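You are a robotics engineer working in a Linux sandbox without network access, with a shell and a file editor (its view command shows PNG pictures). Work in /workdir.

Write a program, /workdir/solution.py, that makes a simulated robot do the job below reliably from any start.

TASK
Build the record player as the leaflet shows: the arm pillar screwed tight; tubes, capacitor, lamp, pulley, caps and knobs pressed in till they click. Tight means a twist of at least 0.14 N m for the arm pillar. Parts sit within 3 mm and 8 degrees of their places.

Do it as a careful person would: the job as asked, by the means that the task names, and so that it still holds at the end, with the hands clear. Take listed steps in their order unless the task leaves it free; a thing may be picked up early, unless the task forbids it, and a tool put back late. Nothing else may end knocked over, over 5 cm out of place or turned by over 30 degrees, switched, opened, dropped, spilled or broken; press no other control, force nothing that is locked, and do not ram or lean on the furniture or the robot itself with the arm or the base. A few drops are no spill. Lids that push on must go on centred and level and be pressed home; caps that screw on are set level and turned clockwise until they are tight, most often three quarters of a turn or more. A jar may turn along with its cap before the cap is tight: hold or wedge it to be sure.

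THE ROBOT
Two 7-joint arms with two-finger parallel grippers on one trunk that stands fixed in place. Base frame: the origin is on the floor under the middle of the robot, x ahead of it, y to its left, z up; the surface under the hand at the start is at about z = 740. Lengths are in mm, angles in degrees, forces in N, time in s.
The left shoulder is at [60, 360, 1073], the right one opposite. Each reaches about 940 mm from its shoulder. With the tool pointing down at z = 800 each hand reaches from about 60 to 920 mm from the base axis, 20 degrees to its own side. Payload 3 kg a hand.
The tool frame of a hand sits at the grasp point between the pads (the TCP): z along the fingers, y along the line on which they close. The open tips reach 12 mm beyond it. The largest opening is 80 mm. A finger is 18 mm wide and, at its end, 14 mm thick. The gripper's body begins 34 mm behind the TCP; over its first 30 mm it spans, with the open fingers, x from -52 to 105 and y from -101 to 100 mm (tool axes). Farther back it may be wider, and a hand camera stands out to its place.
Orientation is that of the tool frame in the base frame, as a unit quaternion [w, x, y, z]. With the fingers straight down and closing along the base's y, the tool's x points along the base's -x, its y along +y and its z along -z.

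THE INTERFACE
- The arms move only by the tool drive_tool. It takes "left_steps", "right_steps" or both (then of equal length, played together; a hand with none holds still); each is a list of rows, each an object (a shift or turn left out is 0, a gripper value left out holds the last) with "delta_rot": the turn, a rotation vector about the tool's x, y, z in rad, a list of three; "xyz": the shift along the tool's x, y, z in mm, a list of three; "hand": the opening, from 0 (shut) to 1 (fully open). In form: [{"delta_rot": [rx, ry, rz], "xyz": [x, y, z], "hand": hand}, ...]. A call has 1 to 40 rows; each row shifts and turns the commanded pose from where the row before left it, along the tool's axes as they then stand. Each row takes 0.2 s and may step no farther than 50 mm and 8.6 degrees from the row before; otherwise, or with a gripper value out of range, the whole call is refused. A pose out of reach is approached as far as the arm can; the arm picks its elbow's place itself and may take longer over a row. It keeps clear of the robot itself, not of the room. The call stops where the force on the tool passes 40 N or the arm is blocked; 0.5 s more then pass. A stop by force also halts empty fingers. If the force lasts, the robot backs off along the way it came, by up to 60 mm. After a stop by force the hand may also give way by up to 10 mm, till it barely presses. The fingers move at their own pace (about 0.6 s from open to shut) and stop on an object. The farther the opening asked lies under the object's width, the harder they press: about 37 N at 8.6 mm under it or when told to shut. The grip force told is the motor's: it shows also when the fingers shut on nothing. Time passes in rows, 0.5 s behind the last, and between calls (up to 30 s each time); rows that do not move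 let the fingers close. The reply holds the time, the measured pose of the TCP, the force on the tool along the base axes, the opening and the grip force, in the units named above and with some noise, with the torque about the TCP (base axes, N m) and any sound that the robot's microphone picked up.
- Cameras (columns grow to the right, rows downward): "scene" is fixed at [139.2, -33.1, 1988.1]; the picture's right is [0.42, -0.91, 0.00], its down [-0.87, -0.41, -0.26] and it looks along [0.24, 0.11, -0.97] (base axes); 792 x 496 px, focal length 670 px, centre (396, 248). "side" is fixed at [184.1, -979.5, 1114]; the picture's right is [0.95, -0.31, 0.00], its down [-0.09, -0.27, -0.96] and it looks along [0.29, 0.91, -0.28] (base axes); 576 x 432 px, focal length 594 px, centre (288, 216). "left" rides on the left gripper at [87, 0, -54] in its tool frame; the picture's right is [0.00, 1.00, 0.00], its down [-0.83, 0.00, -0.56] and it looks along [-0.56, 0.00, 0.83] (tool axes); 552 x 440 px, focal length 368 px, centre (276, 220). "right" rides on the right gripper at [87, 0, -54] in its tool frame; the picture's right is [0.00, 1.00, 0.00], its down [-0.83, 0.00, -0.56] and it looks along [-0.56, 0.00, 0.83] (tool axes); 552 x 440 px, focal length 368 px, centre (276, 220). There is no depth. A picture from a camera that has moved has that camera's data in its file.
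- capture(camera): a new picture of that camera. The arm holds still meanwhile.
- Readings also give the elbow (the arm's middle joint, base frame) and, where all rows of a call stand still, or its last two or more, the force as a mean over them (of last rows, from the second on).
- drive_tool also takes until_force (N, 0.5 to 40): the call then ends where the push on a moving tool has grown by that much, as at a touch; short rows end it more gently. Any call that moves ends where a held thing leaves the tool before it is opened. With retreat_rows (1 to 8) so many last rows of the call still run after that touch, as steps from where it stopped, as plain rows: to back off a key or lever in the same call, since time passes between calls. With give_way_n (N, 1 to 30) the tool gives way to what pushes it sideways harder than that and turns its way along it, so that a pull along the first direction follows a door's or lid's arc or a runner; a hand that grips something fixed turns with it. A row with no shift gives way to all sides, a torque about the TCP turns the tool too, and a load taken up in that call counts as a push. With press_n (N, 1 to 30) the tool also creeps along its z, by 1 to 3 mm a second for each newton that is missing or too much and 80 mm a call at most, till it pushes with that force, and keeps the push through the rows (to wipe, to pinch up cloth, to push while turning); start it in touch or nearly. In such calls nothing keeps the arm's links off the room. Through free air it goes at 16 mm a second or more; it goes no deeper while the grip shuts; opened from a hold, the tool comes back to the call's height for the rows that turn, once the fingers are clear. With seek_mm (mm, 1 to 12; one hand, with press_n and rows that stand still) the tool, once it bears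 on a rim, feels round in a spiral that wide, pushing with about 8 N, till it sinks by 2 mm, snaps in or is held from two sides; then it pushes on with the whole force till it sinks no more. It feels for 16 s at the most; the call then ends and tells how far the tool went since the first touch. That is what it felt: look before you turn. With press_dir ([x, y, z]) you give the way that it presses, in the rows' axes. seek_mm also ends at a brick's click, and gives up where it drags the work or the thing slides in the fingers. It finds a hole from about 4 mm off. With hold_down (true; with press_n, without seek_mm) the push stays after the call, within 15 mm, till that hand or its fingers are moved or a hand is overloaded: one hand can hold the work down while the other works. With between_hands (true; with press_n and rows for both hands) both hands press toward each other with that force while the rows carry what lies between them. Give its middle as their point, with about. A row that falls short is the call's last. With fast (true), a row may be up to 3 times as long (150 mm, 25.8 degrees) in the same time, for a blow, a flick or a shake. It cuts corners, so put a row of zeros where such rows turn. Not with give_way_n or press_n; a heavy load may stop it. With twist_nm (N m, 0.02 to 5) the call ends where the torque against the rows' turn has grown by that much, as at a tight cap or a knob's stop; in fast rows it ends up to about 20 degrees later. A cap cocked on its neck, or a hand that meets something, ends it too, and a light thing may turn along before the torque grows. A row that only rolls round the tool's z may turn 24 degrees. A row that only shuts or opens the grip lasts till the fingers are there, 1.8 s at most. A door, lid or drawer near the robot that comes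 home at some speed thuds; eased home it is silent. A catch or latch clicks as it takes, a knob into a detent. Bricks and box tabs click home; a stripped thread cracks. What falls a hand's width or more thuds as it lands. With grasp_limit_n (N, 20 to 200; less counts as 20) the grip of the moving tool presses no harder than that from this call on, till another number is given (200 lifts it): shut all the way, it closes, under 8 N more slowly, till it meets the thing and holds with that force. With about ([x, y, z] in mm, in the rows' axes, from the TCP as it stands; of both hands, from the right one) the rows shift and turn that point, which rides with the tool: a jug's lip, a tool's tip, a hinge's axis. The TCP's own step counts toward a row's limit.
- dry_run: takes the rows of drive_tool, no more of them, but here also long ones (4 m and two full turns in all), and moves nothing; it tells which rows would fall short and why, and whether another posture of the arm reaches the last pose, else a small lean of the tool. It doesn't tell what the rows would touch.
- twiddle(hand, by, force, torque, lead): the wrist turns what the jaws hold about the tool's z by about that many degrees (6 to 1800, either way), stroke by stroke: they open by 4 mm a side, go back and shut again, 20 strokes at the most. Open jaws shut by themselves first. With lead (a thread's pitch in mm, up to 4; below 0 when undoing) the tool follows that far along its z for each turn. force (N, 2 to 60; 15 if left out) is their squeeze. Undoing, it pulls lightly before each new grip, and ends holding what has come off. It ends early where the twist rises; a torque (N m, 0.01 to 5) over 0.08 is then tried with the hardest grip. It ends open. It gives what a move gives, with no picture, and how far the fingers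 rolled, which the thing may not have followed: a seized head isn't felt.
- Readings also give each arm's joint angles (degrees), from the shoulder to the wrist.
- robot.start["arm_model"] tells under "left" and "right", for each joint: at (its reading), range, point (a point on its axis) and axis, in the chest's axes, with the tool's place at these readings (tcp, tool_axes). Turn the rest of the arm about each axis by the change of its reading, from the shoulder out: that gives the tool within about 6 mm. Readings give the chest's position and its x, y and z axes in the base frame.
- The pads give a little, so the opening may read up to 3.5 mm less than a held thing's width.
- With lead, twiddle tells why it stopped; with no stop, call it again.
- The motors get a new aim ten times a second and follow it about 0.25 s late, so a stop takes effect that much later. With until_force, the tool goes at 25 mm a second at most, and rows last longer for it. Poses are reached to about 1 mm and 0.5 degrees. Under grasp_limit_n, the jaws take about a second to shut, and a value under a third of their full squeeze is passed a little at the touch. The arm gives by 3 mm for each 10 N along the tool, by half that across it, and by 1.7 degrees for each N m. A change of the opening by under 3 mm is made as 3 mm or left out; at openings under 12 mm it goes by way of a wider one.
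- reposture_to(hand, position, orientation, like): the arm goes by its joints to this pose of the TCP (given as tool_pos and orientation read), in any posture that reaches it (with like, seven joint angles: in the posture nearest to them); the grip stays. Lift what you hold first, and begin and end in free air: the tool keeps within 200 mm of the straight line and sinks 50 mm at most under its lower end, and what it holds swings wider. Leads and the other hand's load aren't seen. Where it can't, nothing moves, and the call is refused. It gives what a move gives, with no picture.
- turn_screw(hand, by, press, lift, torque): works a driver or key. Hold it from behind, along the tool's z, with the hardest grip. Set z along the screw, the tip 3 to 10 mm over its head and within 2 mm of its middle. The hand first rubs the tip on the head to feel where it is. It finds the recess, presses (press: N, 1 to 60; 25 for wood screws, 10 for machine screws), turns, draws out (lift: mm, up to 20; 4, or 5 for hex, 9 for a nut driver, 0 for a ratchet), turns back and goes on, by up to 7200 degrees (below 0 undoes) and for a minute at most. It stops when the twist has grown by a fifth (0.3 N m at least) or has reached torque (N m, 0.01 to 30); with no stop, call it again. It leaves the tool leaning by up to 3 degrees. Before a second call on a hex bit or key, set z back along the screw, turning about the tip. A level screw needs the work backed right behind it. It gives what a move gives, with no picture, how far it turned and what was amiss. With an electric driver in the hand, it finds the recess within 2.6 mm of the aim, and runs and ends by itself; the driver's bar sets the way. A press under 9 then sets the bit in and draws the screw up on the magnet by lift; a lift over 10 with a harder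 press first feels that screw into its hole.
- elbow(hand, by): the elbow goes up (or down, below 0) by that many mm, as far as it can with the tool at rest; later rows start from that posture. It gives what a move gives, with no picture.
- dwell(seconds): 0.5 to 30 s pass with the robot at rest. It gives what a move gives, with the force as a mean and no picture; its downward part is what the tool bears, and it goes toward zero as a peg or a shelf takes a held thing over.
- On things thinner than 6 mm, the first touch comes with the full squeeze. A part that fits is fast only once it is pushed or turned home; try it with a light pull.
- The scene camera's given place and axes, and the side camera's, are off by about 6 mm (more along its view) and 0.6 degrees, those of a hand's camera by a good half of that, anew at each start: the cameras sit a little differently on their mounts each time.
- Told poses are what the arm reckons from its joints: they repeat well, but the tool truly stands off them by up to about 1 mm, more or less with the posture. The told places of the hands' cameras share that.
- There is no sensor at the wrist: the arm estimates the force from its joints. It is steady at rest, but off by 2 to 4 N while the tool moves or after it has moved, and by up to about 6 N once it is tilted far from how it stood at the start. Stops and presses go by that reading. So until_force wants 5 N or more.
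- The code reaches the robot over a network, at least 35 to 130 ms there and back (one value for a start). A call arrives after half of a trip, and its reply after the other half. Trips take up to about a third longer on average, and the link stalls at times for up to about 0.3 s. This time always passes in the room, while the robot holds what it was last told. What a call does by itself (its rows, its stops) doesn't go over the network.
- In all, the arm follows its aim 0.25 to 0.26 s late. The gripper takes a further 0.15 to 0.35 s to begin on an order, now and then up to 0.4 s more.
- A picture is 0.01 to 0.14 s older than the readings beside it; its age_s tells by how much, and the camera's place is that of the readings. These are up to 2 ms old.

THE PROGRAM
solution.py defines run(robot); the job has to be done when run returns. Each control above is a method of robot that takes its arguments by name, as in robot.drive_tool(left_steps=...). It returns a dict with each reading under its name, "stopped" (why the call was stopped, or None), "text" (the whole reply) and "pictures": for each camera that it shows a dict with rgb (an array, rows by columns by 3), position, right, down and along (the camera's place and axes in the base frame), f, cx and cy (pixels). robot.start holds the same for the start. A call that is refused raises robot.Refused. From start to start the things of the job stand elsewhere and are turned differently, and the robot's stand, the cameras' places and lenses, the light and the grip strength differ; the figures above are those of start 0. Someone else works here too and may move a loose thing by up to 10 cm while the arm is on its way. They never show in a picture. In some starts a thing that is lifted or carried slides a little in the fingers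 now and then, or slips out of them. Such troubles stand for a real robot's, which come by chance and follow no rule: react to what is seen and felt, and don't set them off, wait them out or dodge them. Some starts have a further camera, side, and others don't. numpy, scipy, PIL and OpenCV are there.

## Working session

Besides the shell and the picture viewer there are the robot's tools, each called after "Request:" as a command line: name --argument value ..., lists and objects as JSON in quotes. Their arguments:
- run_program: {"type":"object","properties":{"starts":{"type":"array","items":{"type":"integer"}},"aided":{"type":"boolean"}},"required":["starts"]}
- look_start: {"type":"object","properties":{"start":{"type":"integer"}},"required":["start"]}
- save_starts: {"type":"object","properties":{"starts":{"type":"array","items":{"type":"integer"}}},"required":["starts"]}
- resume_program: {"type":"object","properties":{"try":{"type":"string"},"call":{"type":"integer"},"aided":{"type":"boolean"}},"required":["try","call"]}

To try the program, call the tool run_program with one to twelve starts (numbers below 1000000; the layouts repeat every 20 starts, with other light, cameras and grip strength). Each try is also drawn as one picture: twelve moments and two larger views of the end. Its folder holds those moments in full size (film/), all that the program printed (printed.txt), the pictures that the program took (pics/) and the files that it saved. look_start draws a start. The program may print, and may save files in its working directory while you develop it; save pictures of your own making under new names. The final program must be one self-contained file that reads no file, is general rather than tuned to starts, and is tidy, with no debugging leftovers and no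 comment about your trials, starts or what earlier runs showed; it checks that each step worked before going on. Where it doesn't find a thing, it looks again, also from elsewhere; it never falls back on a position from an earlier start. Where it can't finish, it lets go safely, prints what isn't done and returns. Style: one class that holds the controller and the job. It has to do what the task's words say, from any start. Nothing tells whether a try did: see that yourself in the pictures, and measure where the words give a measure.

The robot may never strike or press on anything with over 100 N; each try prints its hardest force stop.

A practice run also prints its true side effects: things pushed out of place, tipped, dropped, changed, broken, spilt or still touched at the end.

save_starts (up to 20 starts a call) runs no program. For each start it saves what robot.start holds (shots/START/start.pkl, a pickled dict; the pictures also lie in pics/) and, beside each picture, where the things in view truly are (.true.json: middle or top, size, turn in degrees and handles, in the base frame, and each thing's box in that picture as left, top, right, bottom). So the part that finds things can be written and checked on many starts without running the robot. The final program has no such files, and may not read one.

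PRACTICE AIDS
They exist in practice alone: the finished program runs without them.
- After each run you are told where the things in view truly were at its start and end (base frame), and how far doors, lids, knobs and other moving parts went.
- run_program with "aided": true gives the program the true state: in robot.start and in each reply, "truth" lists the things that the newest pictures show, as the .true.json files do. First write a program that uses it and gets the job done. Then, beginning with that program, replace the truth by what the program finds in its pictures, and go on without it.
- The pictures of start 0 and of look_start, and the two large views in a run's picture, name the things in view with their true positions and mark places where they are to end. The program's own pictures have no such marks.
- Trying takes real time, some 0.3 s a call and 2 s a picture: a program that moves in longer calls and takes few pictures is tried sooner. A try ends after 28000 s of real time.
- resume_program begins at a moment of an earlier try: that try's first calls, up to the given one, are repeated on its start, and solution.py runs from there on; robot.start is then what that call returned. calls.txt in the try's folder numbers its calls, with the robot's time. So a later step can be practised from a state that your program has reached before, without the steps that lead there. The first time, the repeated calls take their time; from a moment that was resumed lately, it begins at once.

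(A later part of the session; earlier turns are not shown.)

Request:
run_program --starts '[0,1,2,3,4,5,6,7,8,9,11,12]' --aided true

```text
start 0: the program ran to its end; ended at 3926 s after 2567 calls; force stops 0; side effects: none; picture: runs/020_start0/film.png
truly, at the start (base frame, mm): idler wheel middle [317.0, 572.0, 745.0], turned -54.0 degrees; platter bearing middle [353.0, 457.0, 750.0], turned -75.0 degrees; platter middle [630.0, 482.0, 760.0], turned 54.0 degrees; output transformer middle [434.0, -296.0, 760.0], turned 157.0 degrees; arm rest middle [645.0, -321.0, 762.0], turned -128.0 degrees; tone arm middle [575.0, -212.0, 753.0], turned -92.0 degrees; counterweight middle [624.0, -410.0, 747.0], turned 156.0 degrees; motor pulley middle [357.0, 310.0, 749.0], turned 47.0 degrees; spindle cap middle [409.0, 346.0, 748.0], turned 93.0 degrees; amplifier tube middle [408.0, 563.0, 755.0], turned 145.0 degrees; amplifier tube middle [306.0, 213.0, 755.0], turned -56.0 degrees; capacitor middle [367.0, -182.0, 756.0], turned 159.0 degrees; pilot lamp middle [428.0, -117.0, 749.0], turned 23.0 degrees; arm pillar middle [486.0, -425.0, 753.0], turned -137.0 degrees; pivot cap middle [533.0, -321.0, 748.0], turned 133.0 degrees; control knob middle [351.0, -123.0, 749.0], turned -47.0 degrees
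truly, at the end (base frame, mm): idler wheel middle [452.0, 108.0, 811.0], turned 146.0 degrees; platter bearing middle [452.0, 167.0, 812.0], turned -147.0 degrees; platter middle [451.0, 167.0, 827.0], turned 15.0 degrees; output transformer middle [567.0, 71.0, 822.0], turned 90.0 degrees; arm rest middle [425.0, -23.0, 824.0], turned -90.0 degrees; tone arm middle [478.0, -23.0, 851.0], turned -89.0 degrees; counterweight middle [577.0, -22.0, 854.0], turned -50.0 degrees; motor pulley middle [472.0, 128.0, 811.0], turned -134.0 degrees; spindle cap middle [451.0, 168.0, 855.0], turned -7.0 degrees; amplifier tube middle [571.0, 190.0, 839.0], turned 49.0 degrees; amplifier tube middle [571.0, 240.0, 839.0], turned 44.0 degrees; capacitor middle [572.0, 136.0, 830.0], turned -38.0 degrees; pilot lamp middle [511.0, 40.0, 814.0], turned 37.0 degrees; arm pillar middle [538.0, -22.0, 832.0], turned 76.0 degrees; pivot cap middle [533.0, -321.0, 748.0], turned 133.0 degrees; control knob middle [419.0, 39.0, 811.0], turned -6.0 degrees
platter: the platter isn't where it was
capacitor: the capacitor has slid in the fingers
capacitor: there is no clear way for the arm
capacitor: the capacitor has slid in the fingers
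arm pillar: the arm pillar isn't on its seat
arm pillar: the arm pillar has slid in the fingers
counterweight: the counterweight isn't on its seat
counterweight: the counterweight isn't on its seat
counterweight: the counterweight isn't on its seat
counterweight: the counterweight isn't on its seat
counterweight: the counterweight isn't on its seat
counterweight: the counterweight isn't on its seat
counterweight: the counterweight isn't on its seat
counterweight: the counterweight isn't on its seat
counterweight: the counterweight isn't on its seat
counterweight: the counterweight isn't on its seat
counterweight: the counterweight isn't on its seat
counterweight: the counterweight isn't on its seat
counterweight: the counterweight isn't on its seat
counterweight: the counterweight isn't on its seat
Not done: the counterweight isn't on its seat; not fitted: counterweight, pivot cap

start 1: the program ran to its end; ended at 1586 s after 803 calls; force stops 0; side effects: none; picture: runs/020_start1/film.png
truly, at the start (base frame, mm): idler wheel middle [541.0, 312.0, 745.0], turned -7.0 degrees; platter bearing middle [399.0, 441.0, 750.0], turned -12.0 degrees; platter middle [696.0, 293.0, 760.0], turned 163.0 degrees; output transformer middle [463.0, -424.0, 760.0], turned 7.0 degrees; arm rest middle [680.0, -381.0, 762.0], turned -18.0 degrees; tone arm middle [591.0, -262.0, 753.0], turned -88.0 degrees; counterweight middle [518.0, -345.0, 747.0], turned 106.0 degrees; motor pulley middle [534.0, 175.0, 749.0], turned -142.0 degrees; spindle cap middle [510.0, 452.0, 748.0], turned -146.0 degrees; amplifier tube middle [399.0, 206.0, 755.0], turned -144.0 degrees; amplifier tube middle [391.0, -41.0, 755.0], turned 101.0 degrees; capacitor middle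 [673.0, -554.0, 756.0], turned 68.0 degrees; pilot lamp middle [504.0, -545.0, 749.0], turned 152.0 degrees; arm pillar middle [399.0, -116.0, 753.0], turned -9.0 degrees; pivot cap middle [433.0, -476.0, 748.0], turned 7.0 degrees; control knob middle [763.0, -328.0, 749.0], turned -60.0 degrees
truly, at the end (base frame, mm): idler wheel middle [551.0, -42.0, 811.0], turned -117.0 degrees; platter bearing middle [551.0, 18.0, 813.0], turned -72.0 degrees; platter middle [551.0, 18.0, 827.0], turned -17.0 degrees; output transformer middle [463.0, -424.0, 760.0], turned 7.0 degrees; arm rest middle [680.0, -381.0, 762.0], turned -18.0 degrees; tone arm middle [591.0, -262.0, 753.0], turned -88.0 degrees; counterweight middle [518.0, -345.0, 747.0], turned 106.0 degrees; spindle cap middle [551.0, 18.0, 855.0], turned 144.0 degrees; amplifier tube middle [399.0, 206.0, 755.0], turned -144.0 degrees; amplifier tube middle [391.0, -41.0, 755.0], turned 101.0 degrees; capacitor middle [977.0, -296.0, 758.0], turned 37.0 degrees; pilot lamp middle [504.0, -545.0, 749.0], turned 152.0 degrees; arm pillar middle [399.0, -116.0, 753.0], turned -9.0 degrees; pivot cap middle [433.0, -476.0, 748.0], turned 7.0 degrees; control knob middle [763.0, -328.0, 749.0], turned -60.0 degrees; control knob middle [404.0, -274.0, 749.0], turned -86.0 degrees
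platter: the platter isn't where it was
platter: the platter isn't where it was
platter: the platter isn't where it was
platter: the platter isn't where it was
platter: the platter isn't where it was
platter: the platter isn't where it was
platter: the platter isn't where it was
platter: the platter isn't where it was
platter: the platter isn't where it was
platter: the platter isn't where it was
platter: the platter isn't where it was
capacitor: the capacitor slipped out of the fingers
capacitor: there is no way to take the capacitor
capacitor: there is no way to take the capacitor
capacitor: there is no way to take the capacitor
capacitor: there is no way to take the capacitor
capacitor: there is no way to take the capacitor
capacitor: there is no way to take the capacitor
capacitor: there is no way to take the capacitor
capacitor: there is no way to take the capacitor
capacitor: there is no way to take the capacitor
capacitor: there is no way to take the capacitor
capacitor: there is no way to take the capacitor
capacitor: there is no way to take the capacitor
capacitor: there is no way to take the capacitor
Not done: there is no way to take the capacitor; not fitted: capacitor, tube, tube, lamp, transformer, speed knob, control knob, control knob, arm pillar, arm rest, tone arm, counterweight, pivot cap

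start 2: the program ran to its end; ended at 2492 s after 1500 calls; force stops 0; side effects: none; picture: runs/020_start2/film.png
truly, at the start (base frame, mm): idler wheel middle [362.0, 374.0, 745.0], turned 28.0 degrees; platter bearing middle [441.0, 338.0, 750.0], turned 77.0 degrees; platter middle [687.0, 493.0, 760.0], turned 67.0 degrees; output transformer middle [834.0, -166.0, 760.0], turned 136.0 degrees; arm rest middle [513.0, -264.0, 762.0], turned 127.0 degrees; tone arm middle [543.0, -138.0, 753.0], turned -89.0 degrees; counterweight middle [760.0, -257.0, 747.0], turned 76.0 degrees; motor pulley middle [455.0, 489.0, 749.0], turned -44.0 degrees; spindle cap middle [753.0, 139.0, 748.0], turned 50.0 degrees; amplifier tube middle [490.0, 415.0, 755.0], turned 133.0 degrees; amplifier tube middle [448.0, 614.0, 755.0], turned -95.0 degrees; capacitor middle [716.0, -147.0, 756.0], turned 127.0 degrees; pilot lamp middle [404.0, -186.0, 749.0], turned 96.0 degrees; arm pillar middle [351.0, -282.0, 753.0], turned 143.0 degrees; pivot cap middle [569.0, -196.0, 748.0], turned -164.0 degrees; control knob middle [722.0, -329.0, 749.0], turned -20.0 degrees
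truly, at the end (base frame, mm): idler wheel middle [551.0, 108.0, 811.0], turned -92.0 degrees; platter bearing middle [551.0, 168.0, 812.0], turned 29.0 degrees; platter middle [551.0, 168.0, 827.0], turned 37.0 degrees; output transformer middle [667.0, 72.0, 822.0], turned 90.0 degrees; arm rest middle [525.0, -24.0, 824.0], turned 90.0 degrees; tone arm middle [579.0, -26.0, 855.0], turned -86.0 degrees; counterweight middle [677.0, -20.0, 852.0], turned -20.0 degrees; motor pulley middle [572.0, 128.0, 811.0], turned -150.0 degrees; spindle cap middle [551.0, 168.0, 855.0], turned 32.0 degrees; amplifier tube middle [671.0, 240.0, 839.0], turned 50.0 degrees; amplifier tube middle [671.0, 190.0, 839.0], turned 41.0 degrees; capacitor middle [671.0, 136.0, 830.0], turned -57.0 degrees; pilot lamp middle [611.0, 40.0, 814.0], turned -95.0 degrees; arm pillar middle [637.0, -22.0, 832.0], turned -104.0 degrees; pivot cap middle [637.0, -22.0, 860.0], turned -113.0 degrees; control knob middle [519.0, 40.0, 811.0], turned -78.0 degrees
bearing: the bearing isn't where it was
control knob: the control knob has slid in the fingers
counterweight: the counterweight isn't on its seat
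counterweight: the counterweight isn't on its seat
counterweight: the counterweight isn't on its seat
All 18 parts are fitted; the arm pillar was tightened to 0.25 N m.

start 3: the program did not end by itself; ended at 161 s after 124 calls; force stops 0; side effects: none; picture: runs/020_start3/film.png
truly, at the start (base frame, mm): idler wheel middle [405.0, 261.0, 745.0], turned 59.0 degrees; platter bearing middle [329.0, 173.0, 750.0], turned -87.0 degrees; platter middle [637.0, 330.0, 760.0], turned 158.0 degrees; output transformer middle [366.0, -322.0, 760.0], turned -125.0 degrees; arm rest middle [316.0, -186.0, 762.0], turned -177.0 degrees; tone arm middle [502.0, -251.0, 753.0], turned 94.0 degrees; counterweight middle [542.0, -480.0, 747.0], turned 43.0 degrees; motor pulley middle [464.0, 354.0, 749.0], turned -56.0 degrees; spindle cap middle [309.0, -109.0, 748.0], turned 16.0 degrees; amplifier tube middle [301.0, 366.0, 755.0], turned -122.0 degrees; amplifier tube middle [439.0, 468.0, 755.0], turned -53.0 degrees; capacitor middle [411.0, -407.0, 756.0], turned -13.0 degrees; pilot lamp middle [406.0, -456.0, 749.0], turned -14.0 degrees; arm pillar middle [596.0, -313.0, 753.0], turned -174.0 degrees; pivot cap middle [485.0, -457.0, 748.0], turned 72.0 degrees; control knob middle [682.0, -352.0, 749.0], turned -152.0 degrees
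truly, at the end (base frame, mm): idler wheel middle [405.0, 261.0, 745.0], turned 59.0 degrees; platter bearing middle [329.0, 173.0, 750.0], turned -87.0 degrees; platter middle [637.0, 330.0, 760.0], turned 158.0 degrees; output transformer middle [366.0, -322.0, 760.0], turned -125.0 degrees; arm rest middle [316.0, -186.0, 762.0], turned -177.0 degrees; tone arm middle [502.0, -251.0, 753.0], turned 94.0 degrees; counterweight middle [542.0, -480.0, 747.0], turned 43.0 degrees; motor pulley middle [464.0, 354.0, 749.0], turned -56.0 degrees; spindle cap middle [309.0, -109.0, 748.0], turned 16.0 degrees; amplifier tube middle [301.0, 366.0, 755.0], turned -122.0 degrees; amplifier tube middle [439.0, 468.0, 755.0], turned -53.0 degrees; capacitor middle [411.0, -407.0, 756.0], turned -13.0 degrees; pilot lamp middle [406.0, -456.0, 749.0], turned -14.0 degrees; arm pillar middle [596.0, -313.0, 753.0], turned -174.0 degrees; pivot cap middle [485.0, -457.0, 748.0], turned 72.0 degrees; control knob middle [682.0, -352.0, 749.0], turned -152.0 degrees

start 4: the program ran to its end; ended at 2758 s after 1751 calls; force stops 1, the hardest at 40 N; side effects: none; picture: runs/020_start4/film.png
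truly, at the start (base frame, mm): idler wheel middle [458.0, 342.0, 745.0], turned -131.0 degrees; platter bearing middle [469.0, 499.0, 750.0], turned -161.0 degrees; platter middle [812.0, 427.0, 760.0], turned -149.0 degrees; output transformer middle [689.0, -426.0, 760.0], turned -71.0 degrees; arm rest middle [449.0, 7.0, 762.0], turned 21.0 degrees; tone arm middle [568.0, -272.0, 753.0], turned -90.0 degrees; counterweight middle [474.0, -187.0, 747.0], turned -50.0 degrees; motor pulley middle [449.0, 403.0, 749.0], turned -87.0 degrees; spindle cap middle [646.0, 385.0, 748.0], turned 47.0 degrees; amplifier tube middle [453.0, 183.0, 755.0], turned 37.0 degrees; amplifier tube middle [626.0, 278.0, 755.0], turned -153.0 degrees; capacitor middle [599.0, -482.0, 756.0], turned 149.0 degrees; pilot lamp middle [480.0, -353.0, 749.0], turned 117.0 degrees; arm pillar middle [677.0, -353.0, 753.0], turned -131.0 degrees; pivot cap middle [847.0, -237.0, 748.0], turned 35.0 degrees; control knob middle [792.0, -278.0, 749.0], turned 36.0 degrees
truly, at the end (base frame, mm): idler wheel middle [601.0, 58.0, 811.0], turned 99.0 degrees; platter bearing middle [601.0, 118.0, 812.0], turned 140.0 degrees; platter middle [601.0, 117.0, 827.0], turned -139.0 degrees; output transformer middle [717.0, 21.0, 822.0], turned -90.0 degrees; arm rest middle [575.0, -72.0, 824.0], turned 90.0 degrees; tone arm middle [628.0, -72.0, 851.0], turned -90.0 degrees; counterweight middle [727.0, -71.0, 854.0], turned -175.0 degrees; motor pulley middle [622.0, 78.0, 811.0], turned -174.0 degrees; spindle cap middle [601.0, 118.0, 855.0], turned 17.0 degrees; amplifier tube middle [721.0, 190.0, 839.0], turned 75.0 degrees; amplifier tube middle [721.0, 140.0, 839.0], turned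 53.0 degrees; capacitor middle [722.0, 86.0, 830.0], turned -154.0 degrees; pilot lamp middle [661.0, -10.0, 814.0], turned -119.0 degrees; arm pillar middle [687.0, -72.0, 832.0], turned -124.0 degrees; pivot cap middle [847.0, -237.0, 748.0], turned 35.0 degrees; control knob middle [525.0, -10.0, 811.0], turned 165.0 degrees
pulley: the hand is held back on its way up
capacitor: the capacitor isn't where it was
control knob: the control knob has slid in the fingers
arm pillar: the arm pillar has slid in the fingers
counterweight: the counterweight isn't on its seat
counterweight: the counterweight isn't on its seat
counterweight: the counterweight slipped out of the fingers
counterweight: the counterweight isn't where it was
counterweight: the counterweight isn't where it was
counterweight: the counterweight isn't where it was
counterweight: the counterweight isn't where it was
counterweight: the counterweight isn't where it was
Not done: the counterweight isn't where it was; not fitted: counterweight, pivot cap

start 5: the program ran to its end; ended at 802 s after 313 calls; force stops 0; side effects: none; picture: runs/020_start5/film.png
truly, at the start (base frame, mm): idler wheel middle [578.0, 334.0, 745.0], turned 40.0 degrees; platter bearing middle [528.0, 405.0, 750.0], turned 74.0 degrees; platter middle [681.0, 511.0, 760.0], turned 112.0 degrees; output transformer middle [610.0, -351.0, 760.0], turned 52.0 degrees; arm rest middle [381.0, -7.0, 762.0], turned 97.0 degrees; tone arm middle [572.0, -107.0, 753.0], turned -86.0 degrees; counterweight middle [513.0, -195.0, 747.0], turned 14.0 degrees; motor pulley middle [373.0, 533.0, 749.0], turned -52.0 degrees; spindle cap middle [388.0, 173.0, 748.0], turned 69.0 degrees; amplifier tube middle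 [393.0, 286.0, 755.0], turned 68.0 degrees; amplifier tube middle [467.0, 481.0, 755.0], turned -168.0 degrees; capacitor middle [618.0, -220.0, 756.0], turned -148.0 degrees; pilot lamp middle [382.0, -84.0, 749.0], turned -48.0 degrees; arm pillar middle [495.0, -387.0, 753.0], turned 57.0 degrees; pivot cap middle [421.0, -276.0, 748.0], turned 62.0 degrees; control knob middle [690.0, -199.0, 749.0], turned 83.0 degrees
truly, at the end (base frame, mm): idler wheel middle [578.0, 334.0, 745.0], turned 40.0 degrees; platter bearing middle [551.0, 168.0, 813.0], turned 31.0 degrees; platter middle [681.0, 511.0, 760.0], turned 112.0 degrees; output transformer middle [610.0, -351.0, 760.0], turned 52.0 degrees; arm rest middle [381.0, -7.0, 762.0], turned 97.0 degrees; tone arm middle [572.0, -107.0, 753.0], turned -86.0 degrees; counterweight middle [513.0, -195.0, 747.0], turned 14.0 degrees; motor pulley middle [444.0, 510.0, 748.0], turned 28.0 degrees; spindle cap middle [388.0, 173.0, 748.0], turned 69.0 degrees; amplifier tube middle [393.0, 286.0, 755.0], turned 68.0 degrees; amplifier tube middle [467.0, 481.0, 755.0], turned -168.0 degrees; capacitor middle [618.0, -220.0, 756.0], turned -148.0 degrees; pilot lamp middle [382.0, -84.0, 749.0], turned -48.0 degrees; arm pillar middle [495.0, -387.0, 753.0], turned 57.0 degrees; pivot cap middle [421.0, -276.0, 748.0], turned 62.0 degrees; control knob middle [690.0, -199.0, 749.0], turned 83.0 degrees
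pulley: the pulley isn't where it was
pulley: the pulley slipped out of the fingers
pulley: there is no way to take the pulley
pulley: there is no way to take the pulley
pulley: there is no way to take the pulley
pulley: there is no way to take the pulley
pulley: there is no way to take the pulley
pulley: there is no way to take the pulley
pulley: there is no way to take the pulley
pulley: there is no way to take the pulley
pulley: there is no way to take the pulley
pulley: there is no way to take the pulley
pulley: there is no way to take the pulley
pulley: there is no way to take the pulley
Not done: there is no way to take the pulley; not fitted: pulley, idler wheel, platter, spindle cap, capacitor, tube, tube, lamp, transformer, speed knob, control knob, control knob, arm pillar, arm rest, tone arm, counterweight, pivot cap

start 6: the program did not end by itself; ended at 159 s after 124 calls; force stops 0; side effects: none; picture: runs/020_start6/film.png
truly, at the start (base frame, mm): idler wheel middle [432.0, 309.0, 745.0], turned 166.0 degrees; platter bearing middle [321.0, 301.0, 750.0], turned -179.0 degrees; platter middle [589.0, 502.0, 760.0], turned 83.0 degrees; output transformer middle [529.0, -371.0, 760.0], turned 81.0 degrees; arm rest middle [725.0, -159.0, 762.0], turned -70.0 degrees; tone arm middle [435.0, -206.0, 753.0], turned -92.0 degrees; counterweight middle [522.0, -436.0, 747.0], turned 158.0 degrees; motor pulley middle [559.0, 297.0, 749.0], turned 11.0 degrees; spindle cap middle [561.0, 356.0, 748.0], turned 52.0 degrees; amplifier tube middle [418.0, 515.0, 755.0], turned 136.0 degrees; amplifier tube middle [337.0, 160.0, 755.0], turned 176.0 degrees; capacitor middle [698.0, -255.0, 756.0], turned -165.0 degrees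; pilot lamp middle [363.0, -346.0, 749.0], turned 89.0 degrees; arm pillar middle [778.0, -224.0, 753.0], turned 60.0 degrees; pivot cap middle [365.0, -78.0, 748.0], turned -114.0 degrees; control knob middle [362.0, 13.0, 749.0], turned -151.0 degrees
truly, at the end (base frame, mm): idler wheel middle [432.0, 309.0, 745.0], turned 166.0 degrees; platter bearing middle [321.0, 301.0, 750.0], turned -179.0 degrees; platter middle [589.0, 502.0, 760.0], turned 83.0 degrees; output transformer middle [529.0, -371.0, 760.0], turned 81.0 degrees; arm rest middle [725.0, -159.0, 762.0], turned -70.0 degrees; tone arm middle [435.0, -206.0, 753.0], turned -92.0 degrees; counterweight middle [522.0, -436.0, 747.0], turned 158.0 degrees; motor pulley middle [559.0, 297.0, 749.0], turned 11.0 degrees; spindle cap middle [561.0, 356.0, 748.0], turned 52.0 degrees; amplifier tube middle [418.0, 515.0, 755.0], turned 136.0 degrees; amplifier tube middle [337.0, 160.0, 755.0], turned 176.0 degrees; capacitor middle [698.0, -255.0, 756.0], turned -165.0 degrees; pilot lamp middle [363.0, -346.0, 749.0], turned 89.0 degrees; arm pillar middle [778.0, -224.0, 753.0], turned 60.0 degrees; pivot cap middle [365.0, -78.0, 748.0], turned -114.0 degrees; control knob middle [362.0, 13.0, 749.0], turned -151.0 degrees

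start 7: the program did not end by itself; ended at 168 s after 123 calls; force stops 0; side effects: none; picture: runs/020_start7/film.png
truly, at the start (base frame, mm): idler wheel middle [295.0, 194.0, 745.0], turned -179.0 degrees; platter bearing middle [285.0, 245.0, 750.0], turned -25.0 degrees; platter middle [548.0, 283.0, 760.0], turned -93.0 degrees; output transformer middle [281.0, -92.0, 760.0], turned 11.0 degrees; arm rest middle [567.0, -371.0, 762.0], turned 47.0 degrees; tone arm middle [500.0, -213.0, 753.0], turned -97.0 degrees; counterweight middle [477.0, -503.0, 747.0], turned 46.0 degrees; motor pulley middle [310.0, 139.0, 749.0], turned -36.0 degrees; spindle cap middle [421.0, 422.0, 748.0], turned -50.0 degrees; amplifier tube middle [378.0, 237.0, 755.0], turned 153.0 degrees; amplifier tube middle [256.0, 318.0, 755.0], turned 12.0 degrees; capacitor middle [406.0, -438.0, 756.0], turned 43.0 degrees; pilot lamp middle [484.0, -415.0, 749.0], turned -73.0 degrees; arm pillar middle [429.0, -306.0, 753.0], turned -157.0 degrees; pivot cap middle [632.0, -288.0, 748.0], turned 148.0 degrees; control knob middle [270.0, -1.0, 749.0], turned 84.0 degrees
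truly, at the end (base frame, mm): idler wheel middle [295.0, 194.0, 745.0], turned -179.0 degrees; platter bearing middle [285.0, 245.0, 750.0], turned -25.0 degrees; platter middle [548.0, 283.0, 760.0], turned -93.0 degrees; output transformer middle [281.0, -92.0, 760.0], turned 11.0 degrees; arm rest middle [567.0, -371.0, 762.0], turned 47.0 degrees; tone arm middle [500.0, -213.0, 753.0], turned -97.0 degrees; counterweight middle [477.0, -503.0, 747.0], turned 46.0 degrees; motor pulley middle [310.0, 139.0, 749.0], turned -36.0 degrees; spindle cap middle [421.0, 422.0, 748.0], turned -50.0 degrees; amplifier tube middle [378.0, 237.0, 755.0], turned 153.0 degrees; amplifier tube middle [256.0, 318.0, 755.0], turned 12.0 degrees; capacitor middle [406.0, -438.0, 756.0], turned 43.0 degrees; pilot lamp middle [484.0, -415.0, 749.0], turned -73.0 degrees; arm pillar middle [429.0, -306.0, 753.0], turned -157.0 degrees; pivot cap middle [632.0, -288.0, 748.0], turned 148.0 degrees; control knob middle [270.0, -1.0, 749.0], turned 84.0 degrees

start 8: the program did not end by itself; ended at 157 s after 124 calls; force stops 0; side effects: none; picture: runs/020_start8/film.png
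truly, at the start (base frame, mm): idler wheel middle [410.0, 283.0, 745.0], turned -57.0 degrees; platter bearing middle [458.0, 514.0, 750.0], turned 75.0 degrees; platter middle [677.0, 297.0, 760.0], turned -86.0 degrees; output transformer middle [676.0, -425.0, 760.0], turned -103.0 degrees; arm rest middle [547.0, -285.0, 762.0], turned -67.0 degrees; tone arm middle [542.0, -218.0, 753.0], turned -98.0 degrees; counterweight middle [535.0, -336.0, 747.0], turned -175.0 degrees; motor pulley middle [431.0, 424.0, 749.0], turned 174.0 degrees; spindle cap middle [487.0, 314.0, 748.0], turned -167.0 degrees; amplifier tube middle [346.0, 408.0, 754.0], turned -97.0 degrees; amplifier tube middle [546.0, 320.0, 755.0], turned -94.0 degrees; capacitor middle [839.0, -424.0, 756.0], turned 109.0 degrees; pilot lamp middle [490.0, -513.0, 749.0], turned -67.0 degrees; arm pillar middle [701.0, -221.0, 753.0], turned -89.0 degrees; pivot cap middle [498.0, -445.0, 748.0], turned -174.0 degrees; control knob middle [401.0, 44.0, 749.0], turned -20.0 degrees
truly, at the end (base frame, mm): idler wheel middle [410.0, 283.0, 745.0], turned -57.0 degrees; platter bearing middle [458.0, 514.0, 750.0], turned 75.0 degrees; platter middle [677.0, 297.0, 760.0], turned -86.0 degrees; output transformer middle [676.0, -425.0, 760.0], turned -103.0 degrees; arm rest middle [547.0, -285.0, 762.0], turned -67.0 degrees; tone arm middle [542.0, -218.0, 753.0], turned -98.0 degrees; counterweight middle [535.0, -336.0, 747.0], turned -175.0 degrees; motor pulley middle [431.0, 424.0, 749.0], turned 174.0 degrees; spindle cap middle [487.0, 314.0, 748.0], turned -167.0 degrees; amplifier tube middle [346.0, 408.0, 754.0], turned -97.0 degrees; amplifier tube middle [546.0, 320.0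, 755.0], turned -94.0 degrees; capacitor middle [839.0, -424.0, 756.0], turned 109.0 degrees; pilot lamp middle [490.0, -513.0, 749.0], turned -67.0 degrees; arm pillar middle [701.0, -221.0, 753.0], turned -89.0 degrees; pivot cap middle [498.0, -445.0, 748.0], turned -174.0 degrees; control knob middle [401.0, 44.0, 749.0], turned -20.0 degrees

start 9: the program did not end by itself; ended at 163 s after 127 calls; force stops 0; side effects: none; picture: runs/020_start9/film.png
truly, at the start (base frame, mm): idler wheel middle [564.0, 187.0, 745.0], turned -140.0 degrees; platter bearing middle [586.0, 317.0, 750.0], turned 22.0 degrees; platter middle [801.0, 296.0, 760.0], turned -172.0 degrees; output transformer middle [727.0, -379.0, 760.0], turned 138.0 degrees; arm rest middle [460.0, -351.0, 762.0], turned 139.0 degrees; tone arm middle [782.0, -293.0, 753.0], turned -91.0 degrees; counterweight middle [629.0, -271.0, 747.0], turned 155.0 degrees; motor pulley middle [576.0, 398.0, 749.0], turned -173.0 degrees; spindle cap middle [485.0, 271.0, 748.0], turned -44.0 degrees; amplifier tube middle [491.0, 104.0, 755.0], turned 139.0 degrees; amplifier tube middle [652.0, 408.0, 755.0], turned -125.0 degrees; capacitor middle [803.0, -428.0, 756.0], turned -86.0 degrees; pilot lamp middle [623.0, -362.0, 749.0], turned -15.0 degrees; arm pillar middle [864.0, -492.0, 753.0], turned 141.0 degrees; pivot cap middle [500.0, -174.0, 748.0], turned -125.0 degrees; control knob middle [527.0, -299.0, 749.0], turned 61.0 degrees
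truly, at the end (base frame, mm): idler wheel middle [564.0, 187.0, 745.0], turned -140.0 degrees; platter bearing middle [586.0, 317.0, 750.0], turned 22.0 degrees; platter middle [801.0, 296.0, 760.0], turned -172.0 degrees; output transformer middle [727.0, -379.0, 760.0], turned 138.0 degrees; arm rest middle [460.0, -351.0, 762.0], turned 139.0 degrees; tone arm middle [782.0, -293.0, 753.0], turned -91.0 degrees; counterweight middle [629.0, -271.0, 747.0], turned 155.0 degrees; motor pulley middle [576.0, 398.0, 749.0], turned -173.0 degrees; spindle cap middle [485.0, 271.0, 748.0], turned -44.0 degrees; amplifier tube middle [491.0, 104.0, 755.0], turned 139.0 degrees; amplifier tube middle [652.0, 408.0, 755.0], turned -125.0 degrees; capacitor middle [803.0, -428.0, 756.0], turned -86.0 degrees; pilot lamp middle [623.0, -362.0, 749.0], turned -15.0 degrees; arm pillar middle [864.0, -492.0, 753.0], turned 141.0 degrees; pivot cap middle [500.0, -174.0, 748.0], turned -125.0 degrees; control knob middle [527.0, -299.0, 749.0], turned 61.0 degrees

start 11: the program did not end by itself; ended at 156 s after 124 calls; force stops 0; side effects: none; picture: runs/020_start11/film.png
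truly, at the start (base frame, mm): idler wheel middle [472.0, 417.0, 745.0], turned 94.0 degrees; platter bearing middle [531.0, 434.0, 750.0], turned -114.0 degrees; platter middle [675.0, 390.0, 760.0], turned -88.0 degrees; output transformer middle [540.0, -109.0, 760.0], turned -176.0 degrees; arm rest middle [482.0, -410.0, 762.0], turned -127.0 degrees; tone arm middle [844.0, -228.0, 753.0], turned 162.0 degrees; counterweight middle [506.0, 39.0, 747.0], turned -64.0 degrees; motor pulley middle [474.0, 292.0, 749.0], turned 156.0 degrees; spindle cap middle [505.0, 349.0, 748.0], turned -64.0 degrees; amplifier tube middle [674.0, 574.0, 755.0], turned -149.0 degrees; amplifier tube middle [553.0, 562.0, 755.0], turned -86.0 degrees; capacitor middle [594.0, -287.0, 756.0], turned -71.0 degrees; pilot lamp middle [663.0, -312.0, 749.0], turned 145.0 degrees; arm pillar middle [660.0, -131.0, 753.0], turned 11.0 degrees; pivot cap middle [524.0, -221.0, 748.0], turned 87.0 degrees; control knob middle [518.0, 112.0, 749.0], turned 107.0 degrees
truly, at the end (base frame, mm): idler wheel middle [472.0, 417.0, 745.0], turned 94.0 degrees; platter bearing middle [531.0, 434.0, 750.0], turned -114.0 degrees; platter middle [675.0, 390.0, 760.0], turned -88.0 degrees; output transformer middle [540.0, -109.0, 760.0], turned -176.0 degrees; arm rest middle [482.0, -410.0, 762.0], turned -127.0 degrees; tone arm middle [844.0, -228.0, 753.0], turned 162.0 degrees; counterweight middle [506.0, 39.0, 747.0], turned -64.0 degrees; motor pulley middle [474.0, 292.0, 749.0], turned 156.0 degrees; spindle cap middle [505.0, 349.0, 748.0], turned -64.0 degrees; amplifier tube middle [674.0, 574.0, 755.0], turned -149.0 degrees; amplifier tube middle [553.0, 562.0, 755.0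], turned -86.0 degrees; capacitor middle [594.0, -287.0, 756.0], turned -71.0 degrees; pilot lamp middle [663.0, -312.0, 749.0], turned 145.0 degrees; arm pillar middle [660.0, -131.0, 753.0], turned 11.0 degrees; pivot cap middle [524.0, -221.0, 748.0], turned 87.0 degrees; control knob middle [518.0, 112.0, 749.0], turned 107.0 degrees

start 12: the program did not end by itself; ended at 155 s after 125 calls; force stops 0; side effects: none; picture: runs/020_start12/film.png
truly, at the start (base frame, mm): idler wheel middle [620.0, 370.0, 745.0], turned 78.0 degrees; platter bearing middle [426.0, 152.0, 750.0], turned 122.0 degrees; platter middle [576.0, 204.0, 760.0], turned 177.0 degrees; output transformer middle [471.0, -537.0, 760.0], turned -179.0 degrees; arm rest middle [371.0, -505.0, 762.0], turned -97.0 degrees; tone arm middle [469.0, -316.0, 753.0], turned 93.0 degrees; counterweight middle [561.0, -475.0, 747.0], turned -134.0 degrees; motor pulley middle [406.0, 7.0, 749.0], turned 154.0 degrees; spindle cap middle [440.0, 257.0, 748.0], turned -24.0 degrees; amplifier tube middle [492.0, 363.0, 755.0], turned 115.0 degrees; amplifier tube middle [544.0, 362.0, 755.0], turned 91.0 degrees; capacitor middle [743.0, -425.0, 756.0], turned -126.0 degrees; pilot lamp middle [430.0, -438.0, 749.0], turned -17.0 degrees; arm pillar middle [762.0, -319.0, 753.0], turned -59.0 degrees; pivot cap middle [626.0, -403.0, 748.0], turned -170.0 degrees; control knob middle [396.0, -76.0, 749.0], turned -41.0 degrees
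truly, at the end (base frame, mm): idler wheel middle [620.0, 370.0, 745.0], turned 78.0 degrees; platter bearing middle [426.0, 152.0, 750.0], turned 122.0 degrees; platter middle [576.0, 204.0, 760.0], turned 177.0 degrees; output transformer middle [471.0, -537.0, 760.0], turned -179.0 degrees; arm rest middle [371.0, -505.0, 762.0], turned -97.0 degrees; tone arm middle [469.0, -316.0, 753.0], turned 93.0 degrees; counterweight middle [561.0, -475.0, 747.0], turned -134.0 degrees; motor pulley middle [406.0, 7.0, 749.0], turned 154.0 degrees; spindle cap middle [440.0, 257.0, 748.0], turned -24.0 degrees; amplifier tube middle [492.0, 363.0, 755.0], turned 115.0 degrees; amplifier tube middle [544.0, 362.0, 755.0], turned 91.0 degrees; capacitor middle [743.0, -425.0, 756.0], turned -126.0 degrees; pilot lamp middle [430.0, -438.0, 749.0], turned -17.0 degrees; arm pillar middle [762.0, -319.0, 753.0], turned -59.0 degrees; pivot cap middle [626.0, -403.0, 748.0], turned -170.0 degrees; control knob middle [396.0, -76.0, 749.0], turned -41.0 degrees
```

```bash
cd /workdir
cat /tmp/t10.txt; for s in 3 6 7 8 9 11 12; do echo "== $s"; ls runs/020_start$s | grep -v shot_ | tr '\n' ' '; tail -5 runs/020_start$s/printed.txt; tail -2 runs/020_start$s/log.txt; done; free -m; nproc
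```

```text
2
[[ 2.1  0.9  1.1 14.4 11.6  7.4 10.   1. ]
 [ 1.6  2.1 -1.4 14.9  8.1  7.9  9.3  1.6]]
== 3
calls.txt film film.png pics printed.txt solution.py start.pkl == 6
calls.txt film film.png pics printed.txt solution.py start.pkl == 7
calls.txt film film.png pics printed.txt solution.py start.pkl == 8
calls.txt film film.png pics printed.txt solution.py start.pkl == 9
calls.txt film film.png pics printed.txt solution.py start.pkl == 11
calls.txt film film.png pics printed.txt solution.py start.pkl == 12
calls.txt film film.png pics printed.txt solution.py start.pkl                total        used        free      shared  buff/cache   available
Mem:            3984         367        3618          13         229        3617
Swap:              0           0           0
2tail: cannot open 'runs/020_start3/log.txt' for reading: No such file or directory
tail: cannot open 'runs/020_start6/log.txt' for reading: No such file or directory
tail: cannot open 'runs/020_start7/log.txt' for reading: No such file or directory
tail: cannot open 'runs/020_start8/log.txt' for reading: No such file or directory
tail: cannot open 'runs/020_start9/log.txt' for reading: No such file or directory
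tail: cannot open 'runs/020_start11/log.txt' for reading: No such file or directory
tail: cannot open 'runs/020_start12/log.txt' for reading: No such file or directory
```

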